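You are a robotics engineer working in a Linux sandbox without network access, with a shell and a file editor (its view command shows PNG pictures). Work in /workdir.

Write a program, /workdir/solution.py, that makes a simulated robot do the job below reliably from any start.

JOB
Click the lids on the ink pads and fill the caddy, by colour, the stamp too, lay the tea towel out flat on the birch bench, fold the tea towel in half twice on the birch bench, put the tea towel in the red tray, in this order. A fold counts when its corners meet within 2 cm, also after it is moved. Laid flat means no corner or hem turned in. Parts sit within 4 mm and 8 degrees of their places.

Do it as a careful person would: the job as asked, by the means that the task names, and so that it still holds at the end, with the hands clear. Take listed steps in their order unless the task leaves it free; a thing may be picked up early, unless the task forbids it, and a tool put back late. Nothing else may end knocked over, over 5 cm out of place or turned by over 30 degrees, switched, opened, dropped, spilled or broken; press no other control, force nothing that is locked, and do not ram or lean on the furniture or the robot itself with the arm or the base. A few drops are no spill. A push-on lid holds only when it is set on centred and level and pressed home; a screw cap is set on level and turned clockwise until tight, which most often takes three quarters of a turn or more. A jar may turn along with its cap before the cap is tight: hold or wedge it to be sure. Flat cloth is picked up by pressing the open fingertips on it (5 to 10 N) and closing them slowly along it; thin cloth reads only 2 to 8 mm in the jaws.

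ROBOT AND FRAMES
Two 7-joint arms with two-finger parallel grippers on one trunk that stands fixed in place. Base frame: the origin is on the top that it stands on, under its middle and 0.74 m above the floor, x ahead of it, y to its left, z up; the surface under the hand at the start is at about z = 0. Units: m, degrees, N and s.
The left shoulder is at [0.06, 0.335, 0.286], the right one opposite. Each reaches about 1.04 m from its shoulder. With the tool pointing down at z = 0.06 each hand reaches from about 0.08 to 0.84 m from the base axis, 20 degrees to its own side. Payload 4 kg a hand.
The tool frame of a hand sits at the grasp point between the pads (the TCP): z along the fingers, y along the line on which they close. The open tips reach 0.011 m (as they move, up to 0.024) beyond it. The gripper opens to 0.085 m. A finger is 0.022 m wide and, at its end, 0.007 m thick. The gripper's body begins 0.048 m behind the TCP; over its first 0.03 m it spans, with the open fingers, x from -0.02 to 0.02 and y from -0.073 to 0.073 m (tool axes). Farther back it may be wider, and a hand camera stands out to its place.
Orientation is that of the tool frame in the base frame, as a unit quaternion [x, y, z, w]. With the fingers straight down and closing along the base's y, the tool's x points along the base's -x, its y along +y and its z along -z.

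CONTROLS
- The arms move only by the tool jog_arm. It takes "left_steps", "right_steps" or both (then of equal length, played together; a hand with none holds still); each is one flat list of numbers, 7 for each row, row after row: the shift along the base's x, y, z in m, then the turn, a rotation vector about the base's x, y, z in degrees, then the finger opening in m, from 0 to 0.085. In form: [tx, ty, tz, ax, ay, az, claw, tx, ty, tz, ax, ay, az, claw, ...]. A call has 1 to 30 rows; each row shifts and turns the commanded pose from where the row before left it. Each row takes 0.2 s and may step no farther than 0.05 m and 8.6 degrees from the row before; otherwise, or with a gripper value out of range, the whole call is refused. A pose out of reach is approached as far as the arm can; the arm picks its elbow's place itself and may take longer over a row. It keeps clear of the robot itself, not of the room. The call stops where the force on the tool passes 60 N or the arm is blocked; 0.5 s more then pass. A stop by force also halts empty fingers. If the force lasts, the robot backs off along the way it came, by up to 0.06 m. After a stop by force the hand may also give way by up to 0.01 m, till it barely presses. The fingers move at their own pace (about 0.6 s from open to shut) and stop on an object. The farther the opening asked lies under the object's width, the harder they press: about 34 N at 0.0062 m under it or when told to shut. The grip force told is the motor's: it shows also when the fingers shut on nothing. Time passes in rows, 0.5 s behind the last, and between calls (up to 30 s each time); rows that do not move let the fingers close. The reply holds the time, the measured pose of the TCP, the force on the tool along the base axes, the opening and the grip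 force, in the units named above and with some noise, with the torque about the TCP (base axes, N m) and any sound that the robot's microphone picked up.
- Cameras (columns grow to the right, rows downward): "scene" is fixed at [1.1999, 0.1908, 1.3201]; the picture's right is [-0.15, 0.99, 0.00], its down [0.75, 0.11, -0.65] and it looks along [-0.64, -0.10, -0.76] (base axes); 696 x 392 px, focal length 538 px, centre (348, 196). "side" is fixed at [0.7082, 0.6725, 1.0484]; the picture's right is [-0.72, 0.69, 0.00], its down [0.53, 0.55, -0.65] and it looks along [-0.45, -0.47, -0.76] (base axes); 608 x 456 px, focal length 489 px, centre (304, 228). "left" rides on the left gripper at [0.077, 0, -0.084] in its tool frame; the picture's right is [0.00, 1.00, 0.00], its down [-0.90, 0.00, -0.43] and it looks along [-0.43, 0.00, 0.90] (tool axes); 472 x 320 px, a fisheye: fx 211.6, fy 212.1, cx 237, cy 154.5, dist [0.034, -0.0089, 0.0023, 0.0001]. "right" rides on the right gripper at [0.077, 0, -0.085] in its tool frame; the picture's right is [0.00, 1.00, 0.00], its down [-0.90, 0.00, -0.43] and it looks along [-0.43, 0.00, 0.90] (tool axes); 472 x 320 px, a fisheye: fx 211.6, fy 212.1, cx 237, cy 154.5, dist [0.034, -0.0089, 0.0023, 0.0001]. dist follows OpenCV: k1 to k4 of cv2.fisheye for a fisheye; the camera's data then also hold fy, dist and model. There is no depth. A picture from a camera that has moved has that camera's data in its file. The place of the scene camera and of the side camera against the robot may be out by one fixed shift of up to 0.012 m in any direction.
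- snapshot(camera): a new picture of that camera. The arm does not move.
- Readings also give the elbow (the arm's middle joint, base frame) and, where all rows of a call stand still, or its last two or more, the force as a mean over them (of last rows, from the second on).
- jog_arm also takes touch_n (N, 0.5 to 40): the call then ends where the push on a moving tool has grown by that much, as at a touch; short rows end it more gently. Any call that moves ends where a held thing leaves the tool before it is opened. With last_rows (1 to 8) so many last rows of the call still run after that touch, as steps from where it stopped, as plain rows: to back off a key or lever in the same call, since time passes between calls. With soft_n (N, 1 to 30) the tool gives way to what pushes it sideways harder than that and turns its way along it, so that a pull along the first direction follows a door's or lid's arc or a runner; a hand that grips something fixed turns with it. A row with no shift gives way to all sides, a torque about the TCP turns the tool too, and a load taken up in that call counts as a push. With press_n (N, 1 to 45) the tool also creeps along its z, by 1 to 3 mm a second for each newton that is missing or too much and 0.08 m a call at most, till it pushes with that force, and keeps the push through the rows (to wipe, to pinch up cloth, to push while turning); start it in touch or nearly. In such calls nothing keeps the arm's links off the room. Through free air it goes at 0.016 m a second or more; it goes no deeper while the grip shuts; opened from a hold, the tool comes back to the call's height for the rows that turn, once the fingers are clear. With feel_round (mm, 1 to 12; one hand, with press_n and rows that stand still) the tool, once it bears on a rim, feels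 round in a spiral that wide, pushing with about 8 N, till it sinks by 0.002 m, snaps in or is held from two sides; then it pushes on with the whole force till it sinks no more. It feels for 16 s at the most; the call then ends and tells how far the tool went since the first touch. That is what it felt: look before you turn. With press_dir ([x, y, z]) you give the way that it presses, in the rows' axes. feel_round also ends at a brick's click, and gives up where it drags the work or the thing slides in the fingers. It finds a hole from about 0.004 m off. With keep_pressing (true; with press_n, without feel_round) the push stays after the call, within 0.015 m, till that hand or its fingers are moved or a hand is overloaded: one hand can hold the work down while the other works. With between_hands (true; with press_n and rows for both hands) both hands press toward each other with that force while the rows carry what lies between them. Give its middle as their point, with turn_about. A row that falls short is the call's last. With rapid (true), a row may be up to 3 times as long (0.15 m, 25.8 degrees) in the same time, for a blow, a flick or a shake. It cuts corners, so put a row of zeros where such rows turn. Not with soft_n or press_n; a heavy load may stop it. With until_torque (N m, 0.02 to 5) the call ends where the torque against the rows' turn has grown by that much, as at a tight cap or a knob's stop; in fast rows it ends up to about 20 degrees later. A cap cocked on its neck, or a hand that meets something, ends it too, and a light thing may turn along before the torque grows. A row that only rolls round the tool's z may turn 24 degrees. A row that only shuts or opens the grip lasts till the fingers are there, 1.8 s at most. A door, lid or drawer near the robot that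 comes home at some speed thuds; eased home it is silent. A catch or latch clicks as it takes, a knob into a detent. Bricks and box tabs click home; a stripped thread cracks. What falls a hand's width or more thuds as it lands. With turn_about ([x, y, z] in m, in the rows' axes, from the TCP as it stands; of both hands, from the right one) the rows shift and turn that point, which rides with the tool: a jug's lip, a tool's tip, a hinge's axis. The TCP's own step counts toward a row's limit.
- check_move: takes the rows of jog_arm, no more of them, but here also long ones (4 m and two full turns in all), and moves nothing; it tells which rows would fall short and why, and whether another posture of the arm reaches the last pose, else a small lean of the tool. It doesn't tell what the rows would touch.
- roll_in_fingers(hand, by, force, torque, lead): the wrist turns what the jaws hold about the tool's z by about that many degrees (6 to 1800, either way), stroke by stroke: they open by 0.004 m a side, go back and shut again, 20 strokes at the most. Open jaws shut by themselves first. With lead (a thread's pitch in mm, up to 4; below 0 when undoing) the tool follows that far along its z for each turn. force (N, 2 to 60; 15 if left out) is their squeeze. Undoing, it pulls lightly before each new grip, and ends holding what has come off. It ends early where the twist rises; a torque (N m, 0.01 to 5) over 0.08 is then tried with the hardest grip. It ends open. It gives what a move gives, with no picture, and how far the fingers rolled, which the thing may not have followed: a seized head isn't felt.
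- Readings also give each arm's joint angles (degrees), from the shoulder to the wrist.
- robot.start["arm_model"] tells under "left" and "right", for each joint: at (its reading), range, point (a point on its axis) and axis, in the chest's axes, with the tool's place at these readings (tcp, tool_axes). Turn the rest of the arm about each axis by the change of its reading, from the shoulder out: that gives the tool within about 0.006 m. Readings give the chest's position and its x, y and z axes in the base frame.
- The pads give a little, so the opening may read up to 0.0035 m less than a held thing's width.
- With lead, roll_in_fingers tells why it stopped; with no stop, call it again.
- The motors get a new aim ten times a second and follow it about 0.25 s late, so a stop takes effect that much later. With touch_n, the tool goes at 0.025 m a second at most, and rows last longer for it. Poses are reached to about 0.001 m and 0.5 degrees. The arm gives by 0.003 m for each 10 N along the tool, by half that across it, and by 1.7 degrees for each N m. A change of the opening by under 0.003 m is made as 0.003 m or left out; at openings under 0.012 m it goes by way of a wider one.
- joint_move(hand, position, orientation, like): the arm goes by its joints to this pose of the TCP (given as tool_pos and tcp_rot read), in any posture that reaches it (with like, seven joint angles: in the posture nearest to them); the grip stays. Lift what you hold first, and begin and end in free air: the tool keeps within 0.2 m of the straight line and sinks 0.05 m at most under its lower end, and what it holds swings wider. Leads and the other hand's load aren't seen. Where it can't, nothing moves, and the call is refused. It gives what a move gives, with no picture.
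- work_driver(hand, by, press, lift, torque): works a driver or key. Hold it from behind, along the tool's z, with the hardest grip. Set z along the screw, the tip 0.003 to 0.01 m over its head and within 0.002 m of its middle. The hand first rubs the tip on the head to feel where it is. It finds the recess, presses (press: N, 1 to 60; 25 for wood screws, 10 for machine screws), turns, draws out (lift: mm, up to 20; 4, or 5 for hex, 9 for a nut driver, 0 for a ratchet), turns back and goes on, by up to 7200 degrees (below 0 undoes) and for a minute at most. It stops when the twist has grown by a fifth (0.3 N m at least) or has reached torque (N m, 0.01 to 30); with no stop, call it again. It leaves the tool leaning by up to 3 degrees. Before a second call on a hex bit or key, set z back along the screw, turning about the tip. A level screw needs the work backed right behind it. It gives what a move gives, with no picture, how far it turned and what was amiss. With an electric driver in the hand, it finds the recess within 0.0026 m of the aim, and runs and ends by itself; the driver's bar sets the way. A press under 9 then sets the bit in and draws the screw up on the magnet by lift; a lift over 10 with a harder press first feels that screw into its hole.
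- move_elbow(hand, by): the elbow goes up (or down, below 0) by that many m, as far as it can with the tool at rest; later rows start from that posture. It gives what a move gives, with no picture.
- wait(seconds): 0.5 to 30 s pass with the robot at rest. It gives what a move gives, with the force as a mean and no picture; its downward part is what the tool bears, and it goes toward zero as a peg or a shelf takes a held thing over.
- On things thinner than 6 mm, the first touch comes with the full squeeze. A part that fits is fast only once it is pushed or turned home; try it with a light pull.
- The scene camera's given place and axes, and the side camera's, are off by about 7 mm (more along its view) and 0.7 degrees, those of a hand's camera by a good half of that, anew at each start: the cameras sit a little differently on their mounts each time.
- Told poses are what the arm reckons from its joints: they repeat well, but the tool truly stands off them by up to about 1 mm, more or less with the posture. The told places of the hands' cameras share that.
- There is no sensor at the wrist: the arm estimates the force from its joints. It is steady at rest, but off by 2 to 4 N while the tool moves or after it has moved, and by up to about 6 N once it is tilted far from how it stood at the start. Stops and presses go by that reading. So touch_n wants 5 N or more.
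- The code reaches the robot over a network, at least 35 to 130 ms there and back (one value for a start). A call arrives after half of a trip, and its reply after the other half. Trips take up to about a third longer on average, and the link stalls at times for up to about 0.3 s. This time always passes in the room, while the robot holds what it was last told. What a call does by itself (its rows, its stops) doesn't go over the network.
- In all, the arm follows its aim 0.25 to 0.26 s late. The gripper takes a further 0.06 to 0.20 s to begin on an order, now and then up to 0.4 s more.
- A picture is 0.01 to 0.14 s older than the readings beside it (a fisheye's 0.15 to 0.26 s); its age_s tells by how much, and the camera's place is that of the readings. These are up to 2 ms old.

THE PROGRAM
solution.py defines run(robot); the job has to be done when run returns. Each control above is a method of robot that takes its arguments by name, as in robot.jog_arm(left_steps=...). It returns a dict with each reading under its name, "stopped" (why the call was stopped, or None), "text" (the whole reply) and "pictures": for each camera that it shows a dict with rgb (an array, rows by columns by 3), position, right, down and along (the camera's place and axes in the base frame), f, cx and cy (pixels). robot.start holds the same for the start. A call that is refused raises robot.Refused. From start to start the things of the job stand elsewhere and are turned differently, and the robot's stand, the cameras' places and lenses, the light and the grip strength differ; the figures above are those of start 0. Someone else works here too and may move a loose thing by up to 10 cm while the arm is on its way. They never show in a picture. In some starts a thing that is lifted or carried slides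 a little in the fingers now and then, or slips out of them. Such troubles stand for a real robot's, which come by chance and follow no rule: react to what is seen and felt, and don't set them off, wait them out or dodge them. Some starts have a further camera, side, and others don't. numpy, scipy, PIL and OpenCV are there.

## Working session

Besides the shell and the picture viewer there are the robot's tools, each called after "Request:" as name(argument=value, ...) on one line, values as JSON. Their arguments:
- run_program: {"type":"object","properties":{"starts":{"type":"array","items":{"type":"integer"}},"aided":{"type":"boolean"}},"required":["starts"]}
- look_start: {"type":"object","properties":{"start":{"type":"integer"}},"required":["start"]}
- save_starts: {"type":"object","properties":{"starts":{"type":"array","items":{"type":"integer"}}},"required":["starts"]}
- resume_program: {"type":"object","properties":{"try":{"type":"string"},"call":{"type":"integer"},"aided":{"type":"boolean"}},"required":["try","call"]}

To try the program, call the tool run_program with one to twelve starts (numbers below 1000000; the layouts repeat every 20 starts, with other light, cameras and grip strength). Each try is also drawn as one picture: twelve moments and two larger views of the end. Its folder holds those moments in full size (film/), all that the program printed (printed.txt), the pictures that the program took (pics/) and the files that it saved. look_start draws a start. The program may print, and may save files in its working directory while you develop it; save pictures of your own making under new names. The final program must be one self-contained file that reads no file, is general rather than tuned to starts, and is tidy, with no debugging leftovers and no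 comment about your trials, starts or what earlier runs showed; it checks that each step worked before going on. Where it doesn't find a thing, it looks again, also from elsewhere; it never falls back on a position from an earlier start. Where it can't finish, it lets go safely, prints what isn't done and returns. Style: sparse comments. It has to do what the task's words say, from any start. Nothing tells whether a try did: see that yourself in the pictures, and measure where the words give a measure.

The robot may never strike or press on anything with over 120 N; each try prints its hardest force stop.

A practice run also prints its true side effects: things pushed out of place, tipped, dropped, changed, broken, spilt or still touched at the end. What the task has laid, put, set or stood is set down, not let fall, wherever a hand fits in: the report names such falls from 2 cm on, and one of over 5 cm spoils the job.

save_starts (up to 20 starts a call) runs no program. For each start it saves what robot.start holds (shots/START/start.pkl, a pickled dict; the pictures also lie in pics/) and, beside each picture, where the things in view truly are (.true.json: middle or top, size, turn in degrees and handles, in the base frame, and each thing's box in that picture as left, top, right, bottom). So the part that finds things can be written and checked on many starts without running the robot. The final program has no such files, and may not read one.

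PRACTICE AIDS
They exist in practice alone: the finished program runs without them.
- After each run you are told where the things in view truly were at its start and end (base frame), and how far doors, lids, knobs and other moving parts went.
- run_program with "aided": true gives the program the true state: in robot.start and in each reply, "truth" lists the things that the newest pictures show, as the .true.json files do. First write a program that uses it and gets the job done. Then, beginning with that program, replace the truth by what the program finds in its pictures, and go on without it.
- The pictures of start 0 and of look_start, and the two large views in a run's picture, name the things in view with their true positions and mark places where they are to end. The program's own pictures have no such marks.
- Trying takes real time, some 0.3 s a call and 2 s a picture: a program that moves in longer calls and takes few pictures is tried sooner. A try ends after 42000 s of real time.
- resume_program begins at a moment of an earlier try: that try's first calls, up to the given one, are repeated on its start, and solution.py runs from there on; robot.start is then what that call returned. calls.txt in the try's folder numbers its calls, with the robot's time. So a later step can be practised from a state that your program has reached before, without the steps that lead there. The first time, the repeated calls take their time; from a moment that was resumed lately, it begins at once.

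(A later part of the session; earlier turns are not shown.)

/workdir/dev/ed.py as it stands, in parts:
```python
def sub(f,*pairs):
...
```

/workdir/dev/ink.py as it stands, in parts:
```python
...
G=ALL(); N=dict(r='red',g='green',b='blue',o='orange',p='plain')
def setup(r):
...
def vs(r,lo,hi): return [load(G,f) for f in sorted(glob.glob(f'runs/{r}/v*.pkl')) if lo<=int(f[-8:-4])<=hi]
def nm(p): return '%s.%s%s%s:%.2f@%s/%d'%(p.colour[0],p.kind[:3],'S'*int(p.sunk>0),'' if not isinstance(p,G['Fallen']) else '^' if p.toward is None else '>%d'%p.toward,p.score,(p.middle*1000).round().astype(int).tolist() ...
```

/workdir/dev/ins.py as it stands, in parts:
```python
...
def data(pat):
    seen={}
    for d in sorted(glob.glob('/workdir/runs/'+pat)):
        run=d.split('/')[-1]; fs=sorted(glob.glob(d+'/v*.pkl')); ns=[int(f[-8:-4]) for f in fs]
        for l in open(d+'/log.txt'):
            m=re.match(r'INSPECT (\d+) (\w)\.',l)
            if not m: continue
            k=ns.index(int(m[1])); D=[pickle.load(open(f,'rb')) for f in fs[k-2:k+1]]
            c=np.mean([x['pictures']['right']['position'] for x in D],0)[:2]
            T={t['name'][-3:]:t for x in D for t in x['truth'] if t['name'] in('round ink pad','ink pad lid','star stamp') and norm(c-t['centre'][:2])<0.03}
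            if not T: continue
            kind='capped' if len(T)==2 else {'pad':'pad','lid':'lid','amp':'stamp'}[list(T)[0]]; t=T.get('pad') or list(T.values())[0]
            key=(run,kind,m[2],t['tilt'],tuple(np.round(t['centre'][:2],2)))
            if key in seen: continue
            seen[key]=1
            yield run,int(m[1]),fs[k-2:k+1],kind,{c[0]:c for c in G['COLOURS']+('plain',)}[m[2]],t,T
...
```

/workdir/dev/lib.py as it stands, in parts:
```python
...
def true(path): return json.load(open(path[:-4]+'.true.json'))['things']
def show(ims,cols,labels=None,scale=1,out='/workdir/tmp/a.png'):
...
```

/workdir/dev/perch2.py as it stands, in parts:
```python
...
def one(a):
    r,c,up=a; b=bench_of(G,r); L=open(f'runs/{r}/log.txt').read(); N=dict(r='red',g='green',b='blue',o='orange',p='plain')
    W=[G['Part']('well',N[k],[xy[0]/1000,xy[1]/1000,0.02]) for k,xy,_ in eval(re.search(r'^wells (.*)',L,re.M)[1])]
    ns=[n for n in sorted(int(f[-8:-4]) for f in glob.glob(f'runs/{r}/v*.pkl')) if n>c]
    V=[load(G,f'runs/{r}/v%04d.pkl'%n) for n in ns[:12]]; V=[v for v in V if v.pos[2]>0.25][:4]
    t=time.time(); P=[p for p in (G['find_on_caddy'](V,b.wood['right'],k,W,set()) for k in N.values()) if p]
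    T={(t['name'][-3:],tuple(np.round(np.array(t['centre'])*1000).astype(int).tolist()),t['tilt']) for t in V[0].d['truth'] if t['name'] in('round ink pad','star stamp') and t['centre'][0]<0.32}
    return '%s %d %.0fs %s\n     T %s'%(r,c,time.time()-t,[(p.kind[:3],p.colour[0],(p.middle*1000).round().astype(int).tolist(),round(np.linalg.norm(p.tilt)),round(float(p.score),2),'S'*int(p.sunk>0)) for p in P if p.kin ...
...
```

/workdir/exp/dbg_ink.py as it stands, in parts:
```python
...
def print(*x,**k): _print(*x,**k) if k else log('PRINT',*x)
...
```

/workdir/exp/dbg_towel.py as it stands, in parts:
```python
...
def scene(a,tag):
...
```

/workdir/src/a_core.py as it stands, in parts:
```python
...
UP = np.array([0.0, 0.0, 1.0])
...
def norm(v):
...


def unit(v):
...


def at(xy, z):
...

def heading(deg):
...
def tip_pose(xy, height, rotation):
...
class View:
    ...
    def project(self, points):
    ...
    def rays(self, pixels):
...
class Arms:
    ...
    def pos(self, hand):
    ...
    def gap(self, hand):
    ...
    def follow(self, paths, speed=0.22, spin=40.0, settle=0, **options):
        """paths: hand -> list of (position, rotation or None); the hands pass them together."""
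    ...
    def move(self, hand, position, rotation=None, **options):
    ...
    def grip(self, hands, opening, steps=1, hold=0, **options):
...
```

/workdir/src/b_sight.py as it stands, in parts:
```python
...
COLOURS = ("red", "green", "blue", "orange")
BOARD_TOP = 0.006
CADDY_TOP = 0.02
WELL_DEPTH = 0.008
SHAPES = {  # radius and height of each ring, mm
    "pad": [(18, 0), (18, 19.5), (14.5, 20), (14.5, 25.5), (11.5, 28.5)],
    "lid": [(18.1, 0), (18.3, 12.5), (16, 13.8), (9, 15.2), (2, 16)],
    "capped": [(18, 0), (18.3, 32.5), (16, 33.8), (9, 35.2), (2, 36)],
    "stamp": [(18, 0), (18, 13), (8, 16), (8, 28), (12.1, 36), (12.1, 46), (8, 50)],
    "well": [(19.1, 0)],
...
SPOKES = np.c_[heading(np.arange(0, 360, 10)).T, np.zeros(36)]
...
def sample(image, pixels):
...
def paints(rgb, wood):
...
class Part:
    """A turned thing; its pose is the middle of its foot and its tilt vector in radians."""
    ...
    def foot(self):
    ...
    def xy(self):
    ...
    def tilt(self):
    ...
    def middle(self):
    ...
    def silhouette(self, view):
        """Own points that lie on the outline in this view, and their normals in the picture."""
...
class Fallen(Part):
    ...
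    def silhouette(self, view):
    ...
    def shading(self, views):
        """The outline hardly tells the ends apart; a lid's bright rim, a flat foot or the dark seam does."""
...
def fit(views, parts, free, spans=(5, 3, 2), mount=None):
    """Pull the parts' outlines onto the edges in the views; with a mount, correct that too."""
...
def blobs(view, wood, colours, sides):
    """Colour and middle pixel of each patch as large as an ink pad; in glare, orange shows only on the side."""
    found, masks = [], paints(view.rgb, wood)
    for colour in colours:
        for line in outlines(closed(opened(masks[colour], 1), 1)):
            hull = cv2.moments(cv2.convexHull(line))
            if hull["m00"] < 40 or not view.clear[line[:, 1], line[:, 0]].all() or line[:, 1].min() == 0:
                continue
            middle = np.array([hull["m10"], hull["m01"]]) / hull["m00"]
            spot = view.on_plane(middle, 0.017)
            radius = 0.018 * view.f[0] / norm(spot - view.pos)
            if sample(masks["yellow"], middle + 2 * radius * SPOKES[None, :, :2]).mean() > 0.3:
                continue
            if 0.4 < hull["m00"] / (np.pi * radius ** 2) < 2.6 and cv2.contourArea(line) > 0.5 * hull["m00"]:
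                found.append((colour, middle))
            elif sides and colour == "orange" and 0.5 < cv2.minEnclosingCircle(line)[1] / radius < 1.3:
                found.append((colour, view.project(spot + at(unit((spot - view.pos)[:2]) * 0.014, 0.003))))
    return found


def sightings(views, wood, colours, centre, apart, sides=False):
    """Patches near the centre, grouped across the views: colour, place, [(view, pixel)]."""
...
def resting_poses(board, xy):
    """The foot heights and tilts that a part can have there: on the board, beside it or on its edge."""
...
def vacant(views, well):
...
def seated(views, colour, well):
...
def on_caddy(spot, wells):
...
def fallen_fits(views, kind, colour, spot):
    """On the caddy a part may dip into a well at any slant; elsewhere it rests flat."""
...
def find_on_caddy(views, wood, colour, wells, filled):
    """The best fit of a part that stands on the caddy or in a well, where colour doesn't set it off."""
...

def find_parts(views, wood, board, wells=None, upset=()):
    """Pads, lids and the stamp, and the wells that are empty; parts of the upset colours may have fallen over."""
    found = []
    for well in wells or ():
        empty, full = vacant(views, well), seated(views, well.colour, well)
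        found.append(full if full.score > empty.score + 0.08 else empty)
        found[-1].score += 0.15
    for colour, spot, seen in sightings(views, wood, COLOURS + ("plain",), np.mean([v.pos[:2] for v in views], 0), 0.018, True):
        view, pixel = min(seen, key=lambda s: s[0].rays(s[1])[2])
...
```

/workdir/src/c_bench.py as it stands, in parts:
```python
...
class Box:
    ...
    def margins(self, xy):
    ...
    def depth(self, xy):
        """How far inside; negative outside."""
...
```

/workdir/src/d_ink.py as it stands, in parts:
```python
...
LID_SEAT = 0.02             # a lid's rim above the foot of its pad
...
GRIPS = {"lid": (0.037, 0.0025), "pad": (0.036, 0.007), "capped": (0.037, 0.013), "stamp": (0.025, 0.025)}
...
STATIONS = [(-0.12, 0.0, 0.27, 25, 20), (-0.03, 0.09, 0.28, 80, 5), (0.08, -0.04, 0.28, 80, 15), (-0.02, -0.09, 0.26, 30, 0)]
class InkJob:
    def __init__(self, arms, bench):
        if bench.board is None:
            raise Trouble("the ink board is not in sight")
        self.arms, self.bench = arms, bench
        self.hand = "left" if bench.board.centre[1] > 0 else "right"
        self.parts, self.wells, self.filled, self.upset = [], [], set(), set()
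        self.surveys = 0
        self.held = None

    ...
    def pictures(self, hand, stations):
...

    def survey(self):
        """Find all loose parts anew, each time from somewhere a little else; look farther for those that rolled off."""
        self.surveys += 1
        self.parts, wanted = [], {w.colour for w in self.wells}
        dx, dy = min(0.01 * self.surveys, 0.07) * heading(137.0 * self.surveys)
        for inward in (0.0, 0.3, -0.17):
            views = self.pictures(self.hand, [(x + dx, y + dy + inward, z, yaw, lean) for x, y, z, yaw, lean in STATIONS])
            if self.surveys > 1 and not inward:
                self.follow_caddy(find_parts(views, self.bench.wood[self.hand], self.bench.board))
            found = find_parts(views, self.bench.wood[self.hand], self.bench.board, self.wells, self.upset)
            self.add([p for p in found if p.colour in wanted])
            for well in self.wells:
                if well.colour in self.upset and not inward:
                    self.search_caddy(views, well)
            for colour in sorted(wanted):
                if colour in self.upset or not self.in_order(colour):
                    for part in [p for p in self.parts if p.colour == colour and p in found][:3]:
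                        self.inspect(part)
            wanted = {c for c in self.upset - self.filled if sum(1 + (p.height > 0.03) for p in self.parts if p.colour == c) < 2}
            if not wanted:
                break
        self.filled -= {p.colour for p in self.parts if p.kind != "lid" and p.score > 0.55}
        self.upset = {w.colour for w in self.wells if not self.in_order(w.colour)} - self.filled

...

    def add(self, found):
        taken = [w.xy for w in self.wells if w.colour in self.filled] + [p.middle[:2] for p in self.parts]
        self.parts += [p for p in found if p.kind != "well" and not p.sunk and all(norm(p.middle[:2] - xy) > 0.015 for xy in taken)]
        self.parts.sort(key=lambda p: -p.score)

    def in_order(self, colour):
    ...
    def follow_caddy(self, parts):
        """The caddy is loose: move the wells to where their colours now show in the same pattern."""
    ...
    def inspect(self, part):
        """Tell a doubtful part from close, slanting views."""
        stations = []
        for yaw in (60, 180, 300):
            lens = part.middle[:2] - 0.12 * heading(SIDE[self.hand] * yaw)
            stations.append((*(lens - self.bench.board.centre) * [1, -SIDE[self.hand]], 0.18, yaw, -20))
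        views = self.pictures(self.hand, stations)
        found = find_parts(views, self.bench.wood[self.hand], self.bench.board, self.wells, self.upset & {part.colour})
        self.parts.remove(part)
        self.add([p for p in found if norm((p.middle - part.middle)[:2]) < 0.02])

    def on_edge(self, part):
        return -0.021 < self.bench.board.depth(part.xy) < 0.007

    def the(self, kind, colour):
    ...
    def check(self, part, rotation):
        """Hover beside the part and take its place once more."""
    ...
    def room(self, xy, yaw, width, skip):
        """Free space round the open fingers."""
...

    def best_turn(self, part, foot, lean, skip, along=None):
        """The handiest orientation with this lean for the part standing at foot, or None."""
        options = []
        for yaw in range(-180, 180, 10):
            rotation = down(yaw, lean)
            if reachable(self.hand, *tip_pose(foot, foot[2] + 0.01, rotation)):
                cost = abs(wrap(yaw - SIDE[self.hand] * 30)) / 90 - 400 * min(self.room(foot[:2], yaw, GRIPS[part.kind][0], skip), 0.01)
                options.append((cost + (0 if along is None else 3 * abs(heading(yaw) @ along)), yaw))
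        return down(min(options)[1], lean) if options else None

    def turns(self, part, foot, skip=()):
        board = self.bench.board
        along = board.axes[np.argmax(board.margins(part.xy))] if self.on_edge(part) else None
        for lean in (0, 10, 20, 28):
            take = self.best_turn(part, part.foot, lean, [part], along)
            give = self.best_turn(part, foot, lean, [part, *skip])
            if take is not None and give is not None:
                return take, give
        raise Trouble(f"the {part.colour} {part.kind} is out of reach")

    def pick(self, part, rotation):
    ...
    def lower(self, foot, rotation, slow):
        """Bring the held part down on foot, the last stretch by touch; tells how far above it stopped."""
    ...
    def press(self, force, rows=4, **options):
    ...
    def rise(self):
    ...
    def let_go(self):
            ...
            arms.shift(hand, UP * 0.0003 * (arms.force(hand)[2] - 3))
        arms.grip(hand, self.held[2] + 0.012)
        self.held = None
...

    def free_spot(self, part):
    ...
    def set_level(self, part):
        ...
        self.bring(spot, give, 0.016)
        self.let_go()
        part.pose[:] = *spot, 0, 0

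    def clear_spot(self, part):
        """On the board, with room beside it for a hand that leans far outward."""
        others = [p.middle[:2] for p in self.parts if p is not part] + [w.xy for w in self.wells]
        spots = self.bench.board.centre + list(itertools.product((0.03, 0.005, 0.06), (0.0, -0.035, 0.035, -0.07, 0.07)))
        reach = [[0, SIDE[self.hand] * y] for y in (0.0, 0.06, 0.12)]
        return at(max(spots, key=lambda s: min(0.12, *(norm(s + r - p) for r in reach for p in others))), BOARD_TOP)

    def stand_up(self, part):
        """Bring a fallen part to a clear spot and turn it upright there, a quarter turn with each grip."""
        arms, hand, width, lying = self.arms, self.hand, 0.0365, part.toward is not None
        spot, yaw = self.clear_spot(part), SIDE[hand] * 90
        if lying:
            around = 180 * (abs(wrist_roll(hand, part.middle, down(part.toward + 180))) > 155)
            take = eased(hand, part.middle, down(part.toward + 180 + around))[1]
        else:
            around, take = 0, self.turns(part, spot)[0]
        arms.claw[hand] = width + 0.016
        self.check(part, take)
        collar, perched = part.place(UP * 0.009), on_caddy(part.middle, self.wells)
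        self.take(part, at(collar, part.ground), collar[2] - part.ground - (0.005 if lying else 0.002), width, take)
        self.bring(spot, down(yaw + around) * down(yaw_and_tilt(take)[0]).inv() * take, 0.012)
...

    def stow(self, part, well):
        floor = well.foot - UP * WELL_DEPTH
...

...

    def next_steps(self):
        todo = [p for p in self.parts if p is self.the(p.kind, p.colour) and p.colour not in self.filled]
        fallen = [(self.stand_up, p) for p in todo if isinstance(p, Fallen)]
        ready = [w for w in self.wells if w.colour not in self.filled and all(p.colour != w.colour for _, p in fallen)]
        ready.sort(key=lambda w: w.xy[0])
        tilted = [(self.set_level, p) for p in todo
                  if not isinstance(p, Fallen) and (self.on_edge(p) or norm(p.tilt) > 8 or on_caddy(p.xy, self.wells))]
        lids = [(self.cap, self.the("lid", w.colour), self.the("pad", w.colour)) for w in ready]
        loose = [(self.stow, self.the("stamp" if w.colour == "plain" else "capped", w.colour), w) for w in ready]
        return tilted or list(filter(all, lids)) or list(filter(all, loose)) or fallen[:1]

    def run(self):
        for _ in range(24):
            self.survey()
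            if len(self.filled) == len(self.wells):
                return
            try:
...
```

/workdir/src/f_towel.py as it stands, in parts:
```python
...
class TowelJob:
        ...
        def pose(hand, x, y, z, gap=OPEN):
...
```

View /workdir/tmp/a.png

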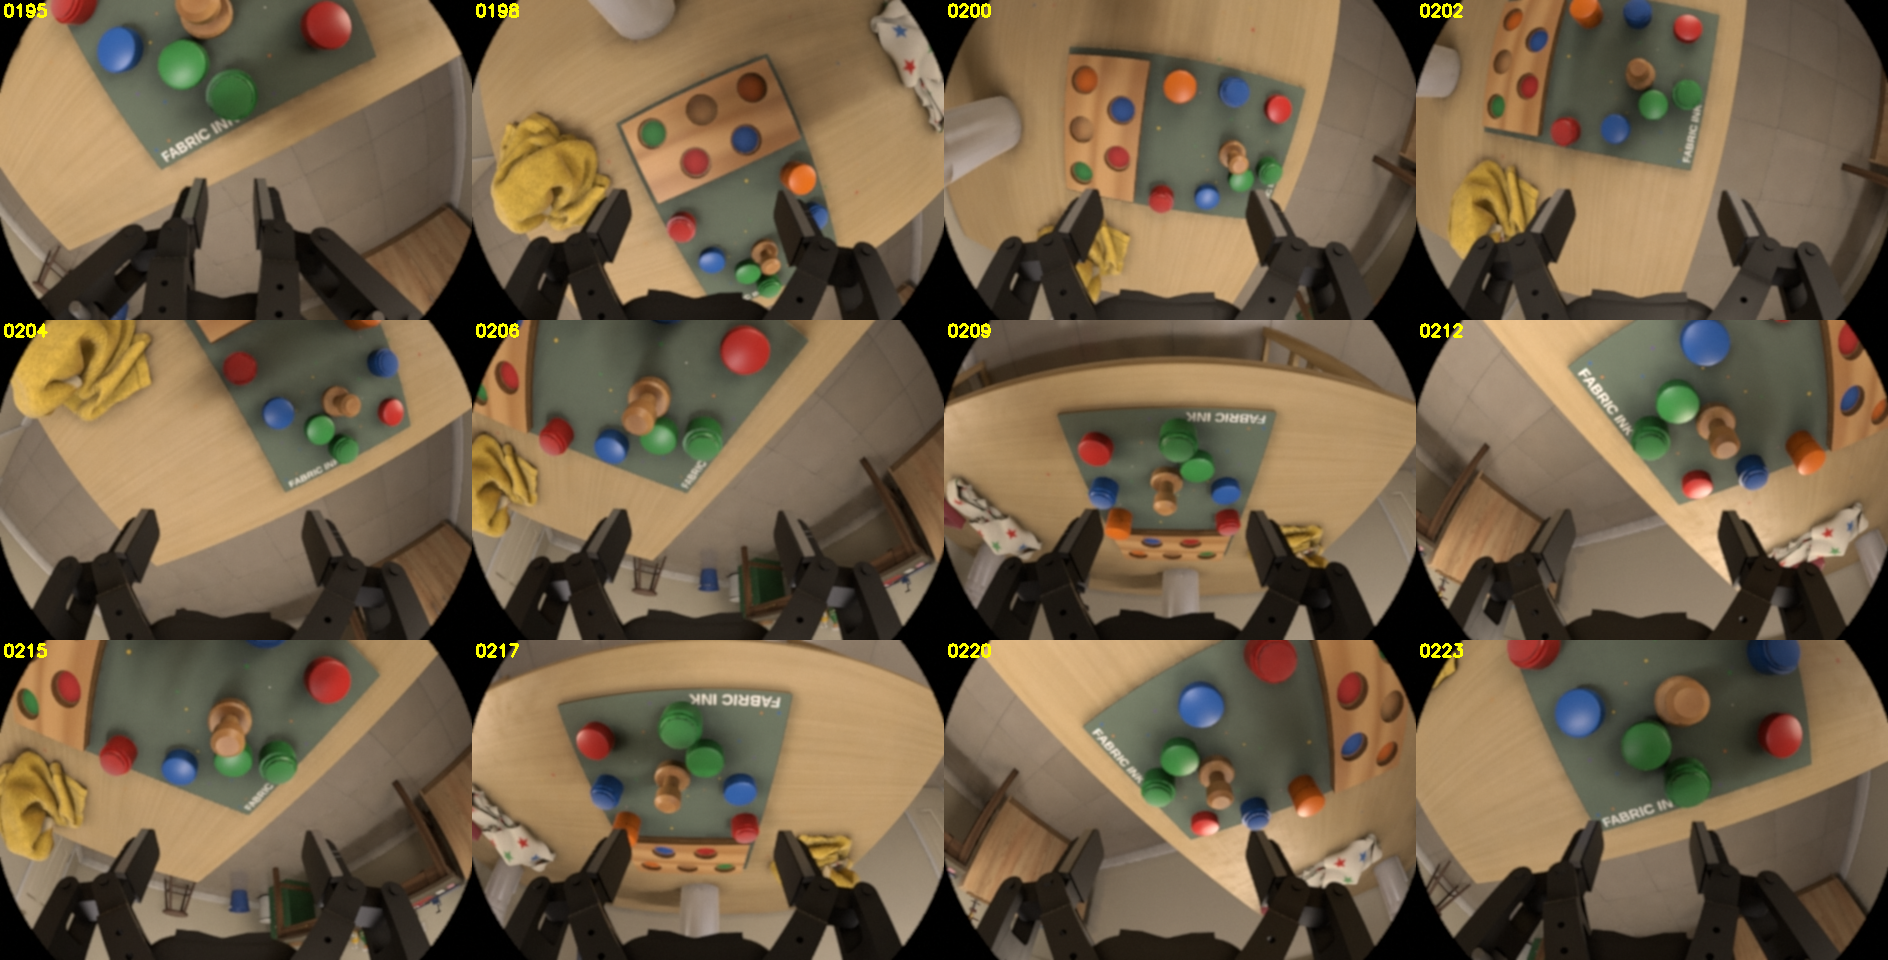

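```bash
cd /workdir && diff exp/d_ink_070.py src/d_ink.py; grep -c 'snap' runs/07[01]_*/log.txt; grep -h snap runs/071_start67/log.txt | cut -c1-250
```

```text
6a7
> LOW_HEIGHT = 0.03           # likewise, clear of the caddy
93d93
<             self.filled |= {p.colour for p in found if p.sunk and not inward}
94a95,97
>             for well in self.wells:
>                 if well.colour in self.upset and not inward:
>                     self.search_caddy(views, well)
104a108,116
>     def search_caddy(self, views, well):
>         part = find_on_caddy(views, self.bench.wood[self.hand], well.colour, self.wells, self.filled)
>         if part and all(p.score < part.score for p in self.parts if p.colour == well.colour):
>             self.parts = [p for p in self.parts if p.colour != well.colour]
>             if part.sunk and norm(part.xy - well.xy) < 0.004:
>                 self.filled.add(well.colour)
>             else:
>                 self.parts.append(part)
> 
147c159
<         z = CARRY_HEIGHT + (TIP if self.held is None else -rotation.apply(self.held[1])[2])
---
>         z = CARRY_HEIGHT + TIP if self.held is None else LOW_HEIGHT - rotation.apply(self.held[1])[2]
149,150c161,165
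<         aside = lens + sight * (part.foot[2] + part.height - z - lens[2]) / sight[2]
<         self.travel(at(part.xy - aside[:2], z), rotation)
---
>         hover = at(part.foot - lens - sight * (part.foot[2] + part.height - z - lens[2]) / sight[2], z)
>         if self.held is None:
>             self.travel(hover, rotation)
>         else:
>             self.carry(hover + rotation.apply(self.held[1]), rotation, part.xy)
162,165c177
<         """A leaning hand dips as it turns, so it goes in an arc."""
<         ends = self.arms.aim[self.hand], (position, rotation)
<         height = CARRY_HEIGHT + TIP + 0.002 * max(norm(yaw_and_tilt(r)[1]) for _, r in ends)
<         above = [(at(p, max(p[2], height if self.held else CARRY_HEIGHT + 0.07)), r) for p, r in ends]
---
>         above = [(at(p, max(p[2], CARRY_HEIGHT + 0.07)), r) for p, r in (self.arms.aim[self.hand], (position, rotation))]
167a180,198
>     def carry(self, goal, rotation, *onward):
>         """Keep the held part low and take it round the others; where that can't be done, over them."""
>         (part, foot, _), board = self.held, self.bench.board
>         start, goal, before = self.held_foot()[:2], goal[:2], self.arms.aim[self.hand][1]
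>         others = [p.middle[:2] for p in self.parts if p is not part] + [w.xy for w in self.wells if w.colour in self.filled]
>         high = CARRY_HEIGHT + 0.002 * max(0.0, norm(yaw_and_tilt(before)[1]) - 30)
> 
>         def height(*stops):
>             way = np.concatenate(np.linspace(stops[:-1], stops[1:], 25))
>             free = not self.upset and board.depth(way).min() > 0 and np.linalg.norm(way[:, None] - others, axis=-1).min() > 0.05
>             return LOW_HEIGHT if free else high
> 
>         bends = board.centre + list(itertools.product(*(np.arange(-h, h, 0.015) for h in board.half - 0.02))) @ board.axes
>         bend = min([start] + [b for b in bends if not on_caddy(b, self.wells)],
>                    key=lambda b: norm(b - start) * height(start, b) ** 2 + norm(goal - b) * height(b, goal, *onward) ** 2)
>         first, second = height(start, bend), height(bend, goal, *onward)
>         stops = (start, first, before), (bend, first, rotation), (bend, second, rotation), (goal, second, rotation)
>         self.arms.go({self.hand: [(at(xy, z) - r.apply(foot), r) for xy, z, r in stops]}, speed=0.15, settle=1)
> 
172,173c203,204
<         outside = all(norm(w.xy - xy) > 0.03 for w in self.wells)
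<         others += [(w.xy, 0.032 if outside else 0.02) for w in self.wells if norm(w.xy - xy) > 0.03]
---
>         others += [(w.xy, 0.02 * (w.colour in self.filled) if on_caddy(xy, self.wells) else 0.032)
>                    for w in self.wells if norm(w.xy - xy) > 0.03]
209c240
<         self.clamp(part, foot, width, CARRY_HEIGHT - foot[2])
---
>         self.clamp(part, foot, width, LOW_HEIGHT - foot[2])
241,242d271
<         if norm((position - arms.pos(hand))[:2]) > 0.07 or (rotation * arms.rot(hand).inv()).magnitude() > 0.3:
<             self.travel(at(position, arms.aim[hand][0][2]), rotation)
248a278,281
>     def bring(self, foot, rotation, slow):
>         self.carry(foot, rotation)
>         self.lower(foot, rotation, slow)
> 
281c314
<         self.lower(spot, give, 0.016)
---
>         self.bring(spot, give, 0.016)
305c338
<         self.lower(spot, down(yaw + around) * down(yaw_and_tilt(take)[0]).inv() * take, 0.012)
---
>         self.bring(spot, down(yaw + around) * down(yaw_and_tilt(take)[0]).inv() * take, 0.012)
321d353
<                 self.arms.shift(self.hand, UP * max(0.0, CARRY_HEIGHT - self.held_foot()[2]))
323c355
<                 self.lower(spot, self.arms.aim[self.hand][1] if turn is None else turn, 0.02)
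---
>                 self.bring(spot, self.arms.aim[self.hand][1] if turn is None else turn, 0.02)
372c404,406
<         tilted = [(self.set_level, p) for p in todo if not isinstance(p, Fallen) and (self.on_edge(p) or norm(p.tilt) > 8)]
---
>         ready.sort(key=lambda w: w.xy[0])
>         tilted = [(self.set_level, p) for p in todo
>                   if not isinstance(p, Fallen) and (self.on_edge(p) or norm(p.tilt) > 8 or on_caddy(p.xy, self.wells))]
runs/070_start60/log.txt:5
runs/070_start61/log.txt:6
runs/070_start62/log.txt:5
runs/070_start63/log.txt:5
runs/070_start64/log.txt:5
runs/070_start65/log.txt:5
runs/071_start66/log.txt:5
runs/071_start67/log.txt:5
runs/071_start68/log.txt:5
runs/071_start69/log.txt:4
runs/071_start70/log.txt:5
runs/071_start71/log.txt:5
   !! 95 150.7 jog_arm ['heard: snap']
   !! 111 186.4 jog_arm ['heard: snap']
   !! 132 215.2 jog_arm ['heard: snap']
   !! 151 241.3 jog_arm ['heard: snap']
INKDONE 313 526.2 snaps 4 rt 576
```

```bash
cd /workdir && cp src/d_ink.py exp/d_ink_071.py && cp src/b_sight.py exp/b_sight_071.py && cat dev/ed.py && cat > tmp/t.py <<'E'
exec(open('dev/ink.py').read())
H=G['heading']
def space(xy,others,w):
    return max(min(np.linalg.norm(np.maximum(np.abs(np.array([H(y),H(y+90)])@(p-xy))-[0.012,w/2+0.018],0))-0.02 for p in others) for y in range(0,180,10))
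def rep(T):
    T=[t for t in T if t['name'] in('round ink pad','ink pad lid','star stamp')]
    return sorted((round(1000*space(np.array(t['centre'][:2]),[np.array(u['centre'][:2]) for u in T if np.linalg.norm(np.subtract(u['centre'],t['centre'])[:2])>0.01],0.025 if 'stamp' in t['name'] else 0.037)),t['name'][-3:]) for t in T)[:3]
for k in range(20): print(k,rep(true(glob.glob(f'shots/{k}/pics/*scene.png')[0])))
print(rep(vs('071_start69',202,202)[0].d['truth']))
E
python3 tmp/t.py
```

```text
def sub(f,*pairs):
    s=open(f).read()
    for a,b in pairs:
        if isinstance(a,tuple): i=s.index(a[0]); a=s[i:s.index(a[1],i) if a[1] else None]
        assert a in s,a
        s=s.replace(a,b)
    open(f,'w').write(s)
0 [(19, 'lid'), (24, 'lid'), (25, 'pad')]
1 [(19, 'lid'), (20, 'pad'), (22, 'amp')]
2 [(19, 'amp'), (19, 'lid'), (19, 'lid')]
3 [(19, 'lid'), (19, 'lid'), (19, 'pad')]
4 [(19, 'lid'), (19, 'lid'), (19, 'pad')]
5 [(19, 'lid'), (25, 'pad'), (26, 'pad')]
6 [(8, 'lid'), (19, 'amp'), (19, 'lid')]
7 [(15, 'pad'), (16, 'lid'), (27, 'lid')]
8 [(19, 'lid'), (19, 'lid'), (19, 'lid')]
9 [(23, 'amp'), (28, 'pad'), (29, 'lid')]
10 [(18, 'pad'), (22, 'amp'), (25, 'lid')]
11 [(10, 'lid'), (19, 'pad'), (20, 'lid')]
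12 [(18, 'pad'), (19, 'pad'), (19, 'pad')]
13 [(19, 'pad'), (24, 'lid'), (29, 'lid')]
14 [(19, 'lid'), (19, 'lid'), (19, 'pad')]
15 [(13, 'lid'), (14, 'lid'), (15, 'pad')]
16 [(19, 'lid'), (19, 'lid'), (19, 'pad')]
17 [(10, 'lid'), (12, 'lid'), (14, 'pad')]
18 [(14, 'pad'), (17, 'lid'), (19, 'pad')]
19 [(13, 'pad'), (15, 'amp'), (25, 'pad')]
[(-3, 'lid'), (8, 'amp'), (11, 'pad')]
```

```bash
cd /workdir && cp exp/d_ink_070.py src/d_ink.py && cat > tmp/e.py <<'E'
import sys; sys.path.insert(0,'dev')
from ed import sub
sub('src/d_ink.py',
("""        self.parts, self.wells, self.filled, self.upset = [], [], set(), set()
""","""        self.parts, self.wells = [], []
        self.clicked, self.filled, self.upset = {"plain"}, set(), set()
"""),
(("    def survey(self):","    def add(self"),'''    def find(self, views, upset, known):
        return find_parts(views, self.bench.wood[self.hand], self.bench.board, self.wells, upset, upset & self.clicked, known)

    def survey(self):
        """Find all loose parts anew, each time from somewhere a little else; look farther for those that rolled off."""
        self.surveys += 1
        known, self.parts, wanted = self.parts, [], {w.colour for w in self.wells}
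        dx, dy = min(0.01 * self.surveys, 0.07) * heading(137.0 * self.surveys)
        for inward in (0.0, 0.3, -0.17):
            views = self.pictures(self.hand, [(x + dx, y + dy + inward, z, yaw, lean) for x, y, z, yaw, lean in STATIONS])
            if self.surveys > 1 and not inward:
                self.follow_caddy(find_parts(views, self.bench.wood[self.hand], self.bench.board))
            found = self.find(views, self.upset, () if inward else known)
            self.add([p for p in found if p.colour in wanted])
            for well in self.wells:
                if well.colour in self.upset and not inward:
                    self.search_caddy(views, well)
            for colour in sorted(wanted):
                if colour in self.upset or not self.in_order(colour):
                    for part in [p for p in self.parts if p.colour == colour and p in found][:3]:
                        self.inspect(part)
            wanted = {c for c in self.upset - self.filled if sum(1 + (p.height > 0.03) for p in self.parts if p.colour == c) < 2}
            if not wanted:
                break
        self.filled -= {p.colour for p in self.parts if p.kind != "lid" and p.score > 0.55}
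        self.clicked -= {c for c in COLOURS if self.the("lid", c) and self.the("pad", c)}
        self.upset = {w.colour for w in self.wells if not self.in_order(w.colour)} - self.filled

    def search_caddy(self, views, well):
        part = find_on_caddy(views, self.bench.wood[self.hand], well.colour, self.wells, self.filled)
        if part and all(p.score < part.score for p in self.parts if p.colour == well.colour):
            self.parts = [p for p in self.parts if p.colour != well.colour]
            if part.sunk and norm(part.xy - well.xy) < 0.004:
                self.filled.add(well.colour)
            else:
                self.parts.append(part)

'''),
("""        found = find_parts(views, self.bench.wood[self.hand], self.bench.board, self.wells, self.upset & {part.colour})
""","""        found = self.find(views, self.upset & {part.colour}, [part])
"""),
("""        outside = all(norm(w.xy - xy) > 0.03 for w in self.wells)
        others += [(w.xy, 0.032 if outside else 0.02) for w in self.wells if norm(w.xy - xy) > 0.03]
""","""        others += [(w.xy, 0.02 * (w.colour in self.filled) if on_caddy(xy, self.wells) else 0.032)
                   for w in self.wells if norm(w.xy - xy) > 0.03]
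"""),
("""    def best_turn(self""","""    def cramped(self, part):
        return max(self.room(part.middle[:2], yaw, GRIPS[part.kind][0], [part]) for yaw in range(0, 180, 10)) < 0.004

    def best_turn(self"""),
("""        along = board.axes[np.argmax(board.margins(part.xy))] if self.on_edge(part) else None
""","""        along = board.axes[np.argmax(board.margins(part.xy))] if self.on_edge(part) else None
        if 12 < norm(part.tilt) < 150:
            along = unit(part.tilt[:2])
"""),
("""        return -0.021 < self.bench.board.depth(part.xy) < 0.007
""","""        return -0.021 < self.bench.board.depth(part.xy) < 0.007 and not on_caddy(part.xy, self.wells)
"""),
("""        self.let_go()
        self.parts.remove(lid)
        for force in (30, 45):
            if arms.snaps == snaps:
                arms.claw[hand] = 0.008
                top = tip_pose(seat, seat[2] + lid.height + 0.004, give)
                arms.move(hand, top[0] + UP * 0.02, give)
                arms.move(hand, *top, speed=0.04)
                self.press(force, rows=8)
                self.rise()
""",'''        self.let_go()
        self.parts.remove(lid)
        if arms.snaps > snaps:
            self.clicked.add(lid.colour)

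    def press_home(self, part):
        """Press a lid that wasn't heard to click; if it still doesn't, lift by the lid alone."""
        arms, hand, snaps = self.arms, self.hand, self.arms.snaps
        rotation = self.turns(part, part.foot)[0]
        arms.claw[hand] = 0.008
        self.check(part, rotation)
        top = tip_pose(part.xy, part.foot[2] + part.height + 0.006, rotation)[0]
        arms.follow({hand: [(at(top, arms.aim[hand][0][2]), rotation), (top + UP * 0.015, None)]}, settle=1)
        arms.move(hand, top, touch_n=9)
        for force in (30, 45):
            if arms.snaps == snaps:
                self.press(force, rows=8)
        self.rise()
        self.clicked.add(part.colour)
        if arms.snaps == snaps:
            self.parts.remove(part)
            self.set_level(Part("lid", part.colour, part.foot + UP * LID_SEAT), [part])
'''),
(("    def next_steps(self):","    def run(self)"),'''    def next_steps(self):
        todo = [p for p in self.parts if p is self.the(p.kind, p.colour) and p.colour not in self.filled]
        fallen = [(self.stand_up, p) for p in todo if isinstance(p, Fallen)]
        perched = [step for step in fallen if on_caddy(step[1].middle, self.wells)]
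        cramped = [p for p in todo if self.cramped(p)]
        free = [p for p in todo if not isinstance(p, Fallen) and p not in cramped]
        tilted = [(self.set_level, p) for p in free if self.on_edge(p) or norm(p.tilt) > 8 or on_caddy(p.xy, self.wells)]
        in_the_way = [(self.set_level, p) for p in free if any(norm(p.xy - q.xy) < 0.06 for q in cramped)]
        ready = [w for w in self.wells if w.colour not in self.filled and all(p.colour != w.colour for _, p in fallen)]
        ready.sort(key=lambda w: w.xy[0])
        lids = [(self.cap, self.the("lid", w.colour), self.the("pad", w.colour)) for w in ready]
        lids += [(self.press_home, self.the("capped", w.colour)) for w in ready if w.colour not in self.clicked]
        loose = [(self.stow, self.the("stamp" if w.colour == "plain" else "capped", w.colour), w) for w in ready]
        return perched[:1] or tilted or in_the_way[:1] or list(filter(all, lids)) or list(filter(all, loose)) or fallen[:1]

'''))
E
python3 tmp/e.py; grep -h 'press [34]' runs/07*/log.txt | wc -l;  grep -h 'press 20' runs/07*/log.txt | wc -l; grep -h 'heard: snap' runs/07*/log.txt | wc -l; sed -n '/def pick/,/def press(/p;/def free_spot/,/def cap/p' src/d_ink.py
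```

```text
25
47
48
    def pick(self, part, rotation):
        width, height = GRIPS[part.kind]
        self.arms.claw[self.hand] = width + 0.016
        self.check(part, rotation)
        ground = BOARD_TOP if self.on_edge(part) else part.foot[2]
        self.take(part, at(part.place(UP * (height + 0.005)), ground), height, width, rotation)

    def take(self, part, foot, height, width, rotation):
        arms, hand = self.arms, self.hand
        position, _ = tip_pose(foot, foot[2] + height - 0.001 + 0.011 * norm(rotation.apply(UP)[:2]), rotation)
        arms.follow({hand: [(at(position, arms.aim[hand][0][2]), rotation), (position + UP * 0.025, None)]}, settle=1)
        if arms.move(hand, position, rotation, touch_n=9, speed=0.025)["stopped"] or norm(arms.pos(hand) - position) > 0.003:
            raise Trouble(f"the fingers did not get round the {part.colour} {part.kind}")
        self.clamp(part, foot, width, CARRY_HEIGHT - foot[2])

    def clamp(self, part, foot, width, lift):
        arms, hand = self.arms, self.hand
        arms.grip(hand, width - 0.009, hold=1)
        if abs(arms.gap(hand) - width + 0.001) > 0.004:
            arms.grip(hand, width + 0.016)
            raise Trouble(f"the {part.colour} {part.kind} is not in the fingers")
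        self.held = part, arms.rot(hand).inv().apply(foot - arms.pos(hand)) * [1, 0, 1], width
        arms.shift(hand, UP * lift, speed=0.15)
        self.still_held()

    def still_held(self):
        part, _, width = self.held
        if self.arms.gap(self.hand) < width - 0.006:
            self.held = None
            raise Trouble(f"the {part.colour} {part.kind} slipped out of the fingers")

    def held_foot(self):
        return self.arms.pos(self.hand) + self.arms.rot(self.hand).apply(self.held[1])

    def check_hold(self, view):
        self.still_held()
        part = Part(self.held[0].kind, self.held[0].colour, self.held_foot())
        fit([view], [part], 2, (9, 5, 3))
        if norm(part.foot - self.held_foot()) > (0.003 if part.score > 0.62 else 0.006):
            raise Trouble(f"the {part.colour} {part.kind} slid in the fingers")

    def lower(self, foot, rotation, slow):
        """Bring the held part down on foot, the last stretch by touch; tells how far above it stopped."""
        arms, hand = self.arms, self.hand
        position = foot - rotation.apply(self.held[1])
        if norm((position - arms.pos(hand))[:2]) > 0.07 or (rotation * arms.rot(hand).inv()).magnitude() > 0.3:
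            self.travel(at(position, arms.aim[hand][0][2]), rotation)
        arms.move(hand, at(position, arms.aim[hand][0][2]), rotation, speed=0.12)
        arms.move(hand, position + UP * slow, rotation, speed=0.1, settle=1)
        self.still_held()
        arms.move(hand, position - UP * 0.0015, rotation, touch_n=7, speed=0.01)
        return self.held_foot()[2] - foot[2]

    def press(self, force, rows=4, **options):
    def free_spot(self, part):
        board = self.bench.board
        spots = board.centre + np.dstack(np.meshgrid(*[np.arange(-0.3, 0.3, 0.005)] * 2)).reshape(-1, 2)
        depth = board.depth(spots)
        room = np.min([np.linalg.norm(spots - p.middle[:2], axis=1) for p in self.parts if p is not part]
                      + [np.linalg.norm(spots - w.xy, axis=1) - 0.02 for w in self.wells], axis=0)
        merit = np.minimum(room, 0.065) - 0.05 * np.linalg.norm(spots - part.xy, axis=1) - 0.01 * (depth < 0)
        merit -= (depth > -0.035) & (depth < 0.022) | (depth < -0.05) | (spots[:, 0] > board.corners()[:, 0].max())
        merit -= np.linalg.norm(spots - SHOULDER[self.hand][:2], axis=1) < 0.28
        best = np.argmax(merit)
        return at(spots[best], BOARD_TOP * (depth[best] > 0))

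    def set_level(self, part):
        spot = self.free_spot(part)
        take, give = self.turns(part, spot)
        self.pick(part, take)
        self.lower(spot, give, 0.016)
        self.let_go()
        part.pose[:] = *spot, 0, 0

    def clear_spot(self, part):
        """On the board, with room beside it for a hand that leans far outward."""
        others = [p.middle[:2] for p in self.parts if p is not part] + [w.xy for w in self.wells]
        spots = self.bench.board.centre + list(itertools.product((0.03, 0.005, 0.06), (0.0, -0.035, 0.035, -0.07, 0.07)))
        reach = [[0, SIDE[self.hand] * y] for y in (0.0, 0.06, 0.12)]
        return at(max(spots, key=lambda s: min(0.12, *(norm(s + r - p) for r in reach for p in others))), BOARD_TOP)

    def stand_up(self, part):
        """Bring a fallen part to a clear spot and turn it upright there, a quarter turn with each grip."""
        arms, hand, width, lying = self.arms, self.hand, 0.0365, part.toward is not None
        spot, yaw = self.clear_spot(part), SIDE[hand] * 90
        if lying:
            around = 180 * (abs(wrist_roll(hand, part.middle, down(part.toward + 180))) > 155)
            take = eased(hand, part.middle, down(part.toward + 180 + around))[1]
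        else:
            around, take = 0, self.turns(part, spot)[0]
        arms.claw[hand] = width + 0.016
        self.check(part, take)
        collar, perched = part.place(UP * 0.009), on_caddy(part.middle, self.wells)
        self.take(part, at(collar, part.ground), collar[2] - part.ground - (0.005 if lying else 0.002), width, take)
        self.lower(spot, down(yaw + around) * down(yaw_and_tilt(take)[0]).inv() * take, 0.012)
        before, after = down(yaw, -30), down(yaw, 62)
        for grip, ahead in () if around or perched else ((part.height - 0.009, 0.018), (0.013, 0.009))[lying:]:
            arms.grip(hand, width + 0.008)
            self.held = None
            arms.go({hand: [tip_pose(spot, BOARD_TOP + grip + up, before) for up in (0.003, 0.0)]}, spin=20, settle=2)
            self.clamp(part, spot + [0, SIDE[hand] * ahead, grip], width, 0.02)
            arms.go({hand: [tip_pose(spot, BOARD_TOP + 0.035, after)]}, spin=30)
            self.lower(spot, after, 0.01)
        self.let_go()

    def put_down(self):
        if self.held is not None:
            part, spot = self.held[0], self.free_spot(self.held[0])
            lean = norm(yaw_and_tilt(self.arms.aim[self.hand][1])[1])
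            try:
                self.arms.shift(self.hand, UP * max(0.0, CARRY_HEIGHT - self.held_foot()[2]))
                turn = self.best_turn(part, spot, lean, [part])
                self.lower(spot, self.arms.aim[self.hand][1] if turn is None else turn, 0.02)
                self.let_go()
            except Trouble:
                self.held = None
        self.rise()

    def cap(self, lid, pad):
```

```bash
cd /workdir && cat > tmp/e.py <<'E'
import sys; sys.path.insert(0,'dev')
from ed import sub
sub('src/d_ink.py',
(("        if arms.snaps > snaps:\n            self.clicked.add(lid.colour)","    def stow(self"),'''        for force in (30, 45):
            if arms.snaps == snaps:
                arms.claw[hand] = 0.008
                top = tip_pose(seat, seat[2] + lid.height + 0.004, give)
                arms.move(hand, top[0] + UP * 0.02, give)
                arms.move(hand, *top, speed=0.04)
                self.press(force, rows=8)
                self.rise()
        if arms.snaps > snaps:
            self.clicked.add(lid.colour)

    def try_lid(self, part):
        """Lift a pad by a lid that wasn't heard to click; a loose lid comes off, to be put on again."""
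        spot = self.free_spot(Part("lid", part.colour, part.foot)) - UP * LID_SEAT
        take, give = self.turns(part, spot)
        self.pick(part, take, 0.01)
        self.lower(spot, give, LID_SEAT + 0.008)
        self.let_go()
        self.clicked.add(part.colour)

'''),
("(self.press_home, ","(self.try_lid, "),
("""    def pick(self, part, rotation):
        width, height = GRIPS[part.kind]
""","""    def pick(self, part, rotation, higher=0.0):
        width, height = np.add(GRIPS[part.kind], (0.0, higher))
"""),
("""        if abs(arms.gap(hand) - width + 0.001) > 0.004:
""","""        if not -0.005 < arms.gap(hand) - width < (0.012 if on_caddy(foot, self.wells) else 0.003):
"""),
("arms.grip(hand, self.held[2] + 0.012)","arms.grip(hand, max(self.held[2], arms.gap(hand)) + 0.012)"),
)
sub('src/b_sight.py',
("""            if 0.4 < hull["m00"] / (np.pi * radius ** 2) < 2.6 and cv2.contourArea(line) > 0.5 * hull["m00"]:
                found.append((colour, middle))
""","""            size, solid = hull["m00"] / (np.pi * radius ** 2), cv2.contourArea(line) > 0.5 * hull["m00"]
            reach = max(line - middle, key=norm)
            if sides and solid and colour != "plain" and 1.6 < size < 5 and 1.8 < norm(reach) / radius < 3:
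                found += [(colour, middle + way * reach) for way in (-0.5, 0.5)]
            if 0.4 < size < 2.6 and solid:
                found.append((colour, middle))
"""),
("each patch as large as an ink pad; in glare,","each patch as large as an ink pad, or two that touch; in glare,"),
(("def find_parts(",None),'''def fits_along(views, board, kind, colour, spot, slope, wells, fallen):
    """The ways such a part could rest on the line of sight through that spot."""
    def place(z):
        return (spot + slope * (z - spot[2]))[:2]

    half, found = SHAPES[kind][-1][1] / 2000, []
    poses = [(CADDY_TOP, (0, 0))] if kind == "well" else resting_poses(board, place(half + 0.005))
    for (z, tilt), free in [(p, 2) for p in poses] + [(poses[0], 5)] * (kind != "well"):
        part = Part(kind, colour, np.zeros(3), tilt)
        part.pose[:3] = at(place(z + half) - part.middle[:2], z)
        fit(views, [part], 2, (5,))
        fit(views, [part], free, (4, 3, 2)[free == 2:])
        part.score -= 0.2 * (free == 5)
        if norm(part.xy - place(0.017)) < 0.03 and -0.004 < part.foot[2] < 0.035:
            found.append(part)
    if fallen:
        for z in {BOARD_TOP * (board.depth(place(0.02)) > margin) for margin in (-0.01, 0.01)}:
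            found += fallen_fits(views, kind, colour, at(place(0.02), z))
        if on_caddy(place(0.035), wells):
            found += fallen_fits(views, kind, colour, at(place(0.035), CADDY_TOP - WELL_DEPTH / 2))
    return found


def find_parts(views, wood, board, wells=None, upset=(), capped=(), known=()):
    """Pads, lids and the stamp, and the wells that are empty; parts of the upset colours may have fallen over."""
    found, leads = [], [(part.colour, part.middle, UP) for part in known]
    for well in wells or ():
        empty, full = vacant(views, well), seated(views, well.colour, well)
        found.append(full if full.score > empty.score + 0.08 else empty)
        found[-1].score += 0.15
    for colour, _, seen in sightings(views, wood, COLOURS + ("plain",), np.mean([v.pos[:2] for v in views], 0), 0.018, True):
        view, pixel = min(seen, key=lambda s: s[0].rays(s[1])[2])
        leads.append((colour, view.pos, view.rays(pixel) / view.rays(pixel)[2]))
    for colour, spot, slope in leads:
        for kind in ["stamp"] if colour == "plain" else ["pad", "lid", "capped"] + ["well"] * (wells is None):
            found += fits_along(views, board, kind, colour, spot, slope, wells, colour in upset)
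    masks = [paints(view.rgb, wood) for view in views]
    for part in found:
        if part.score > 0.42 and part.kind not in ("stamp", "well") and not part.sunk:
            spots = part.middle + np.array([SPOKES * r for r in (0.005, 0.01, 0.014)])
            part.colour = max(COLOURS, key=lambda c: sum(sample(m[c] & v.clear, v.project(spots)).sum() for m, v in zip(masks, views)))
            part.score -= 0.2 * (part.colour in capped and part.kind != "capped")
    parts = []
    for part in sorted(found, key=lambda p: -p.score):
        if part.score > 0.42 and all(norm(part.middle[:2] - p.middle[:2]) > 0.025 for p in parts):
            parts.append(part)
    return parts
'''))
E
python3 tmp/e.py; cat > tmp/t.py <<'E'
exec(open('dev/ink.py').read())
def t(r,lo,hi,up,cap,known):
    b,W,wood=setup(r); V=vs(r,lo,hi); w=wood[V[0].hand]; t0=time.time()
    P=G['find_parts'](V,w,b,W,{up},{up} if cap else (),[G['Part']('lid',up,k) for k in known])
    print(r,[v.name for v in V],round(time.time()-t0),[nm(p) for p in P if p.kind!='well' and (p.colour==up or p.score<0.55)])
t('071_start70',213,219,'orange',1,[(.371,-.286,.006)])
t('071_start69',255,264,'green',0,[])
t('071_start69',255,264,'green',0,[(.461,-.349,.006)])
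t('071_start66',200,208,'green',1,[])
E
python3 tmp/t.py
```

```text
071_start70 ['v0213r', 'v0216r', 'v0219r'] 12 ['g.cap:0.55@[484, -317, 24]/0', 'b.cap:0.50@[420, -285, 26]/0', 'o.cap:0.47@[372, -285, 24]/0']
071_start69 ['v0257r', 'v0259r', 'v0261r', 'v0263r'] 5 ['g.lid:0.70@[460, -350, 14]/0', 'g.lid:0.65@[498, -330, 14]/0']
071_start69 ['v0257r', 'v0259r', 'v0261r', 'v0263r'] 7 ['g.lid:0.70@[460, -350, 14]/0', 'g.lid:0.65@[498, -330, 14]/0']
071_start66 ['v0202r', 'v0204r', 'v0206r', 'v0208r'] 7 []
```

```bash
cd /workdir && cat >> dev/ink.py <<'E'
def draw(v,p,k=5,h=40,span=2):
    pts,n=p.silhouette(v); px=v.project(p.place(pts)); off,good,seen=G['edges_along'](v,px,n,span); c=v.project(p.middle)
    M=np.array([[k,0,k*(h-c[0])],[0,k,k*(h-c[1])]]); im=cv2.warpAffine(v.rgb,M,(2*k*h,2*k*h),flags=cv2.INTER_CUBIC).clip(0,255).astype(np.uint8)
    for q,o,g,m in zip(px,off,good,n):
        cv2.circle(im,tuple(np.int32(M@[*q,1]).tolist()),1,(255,255,255),-1)
        if g: cv2.circle(im,tuple(np.int32(M@[*(q+o*m),1]).tolist()),1,(255,0,255),-1)
    return im
E
cat > tmp/t.py <<'E'
exec(open('dev/ink.py').read())
V=vs('071_start70',213,219); p=G['Part']('capped','orange',[.372,-.285,.006]); G['fit'](V,[p],2); print(nm(p)); ims=[draw(v,p) for v in V]
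p=G['Part']('capped','orange',[.372,-.285,.006]); G['fit'](V,[p],3); print(nm(p)); ims+=[draw(V[0],p)]
V=vs('071_start66',200,208); print([t for t in V[0].d['truth'] if t.get('tilt',0)>20])
p=G['Fallen']('capped','green',np.array([.284,-.347,.015]),-172); G['fit'](V,[p],5); print(nm(p),p.shading(V)); ims+=[draw(v,p) for v in V]
show(ims,4)
E
python3 tmp/t.py
```

```text
o.cap:0.47@[372, -285, 24]/0
o.cap:0.66@[372, -285, 26]/0
[{'name': 'round ink pad', 'centre': [0.284, -0.347, 0.033], 'size': [0.036, 0.036, 0.028], 'yaw': -91.0, 'tilt': 74, 'foot_top_z': [0.006, 0.06]}, {'name': 'ink pad lid', 'centre': [0.27, -0.349, 0.037], 'size': [0.037, 0.037, 0.016], 'yaw': 108.0, 'tilt': 73, 'foot_top_z': [0.01, 0.064]}]
g.cap>-171:0.56@[279, -348, 32]/74 0.06492865
```

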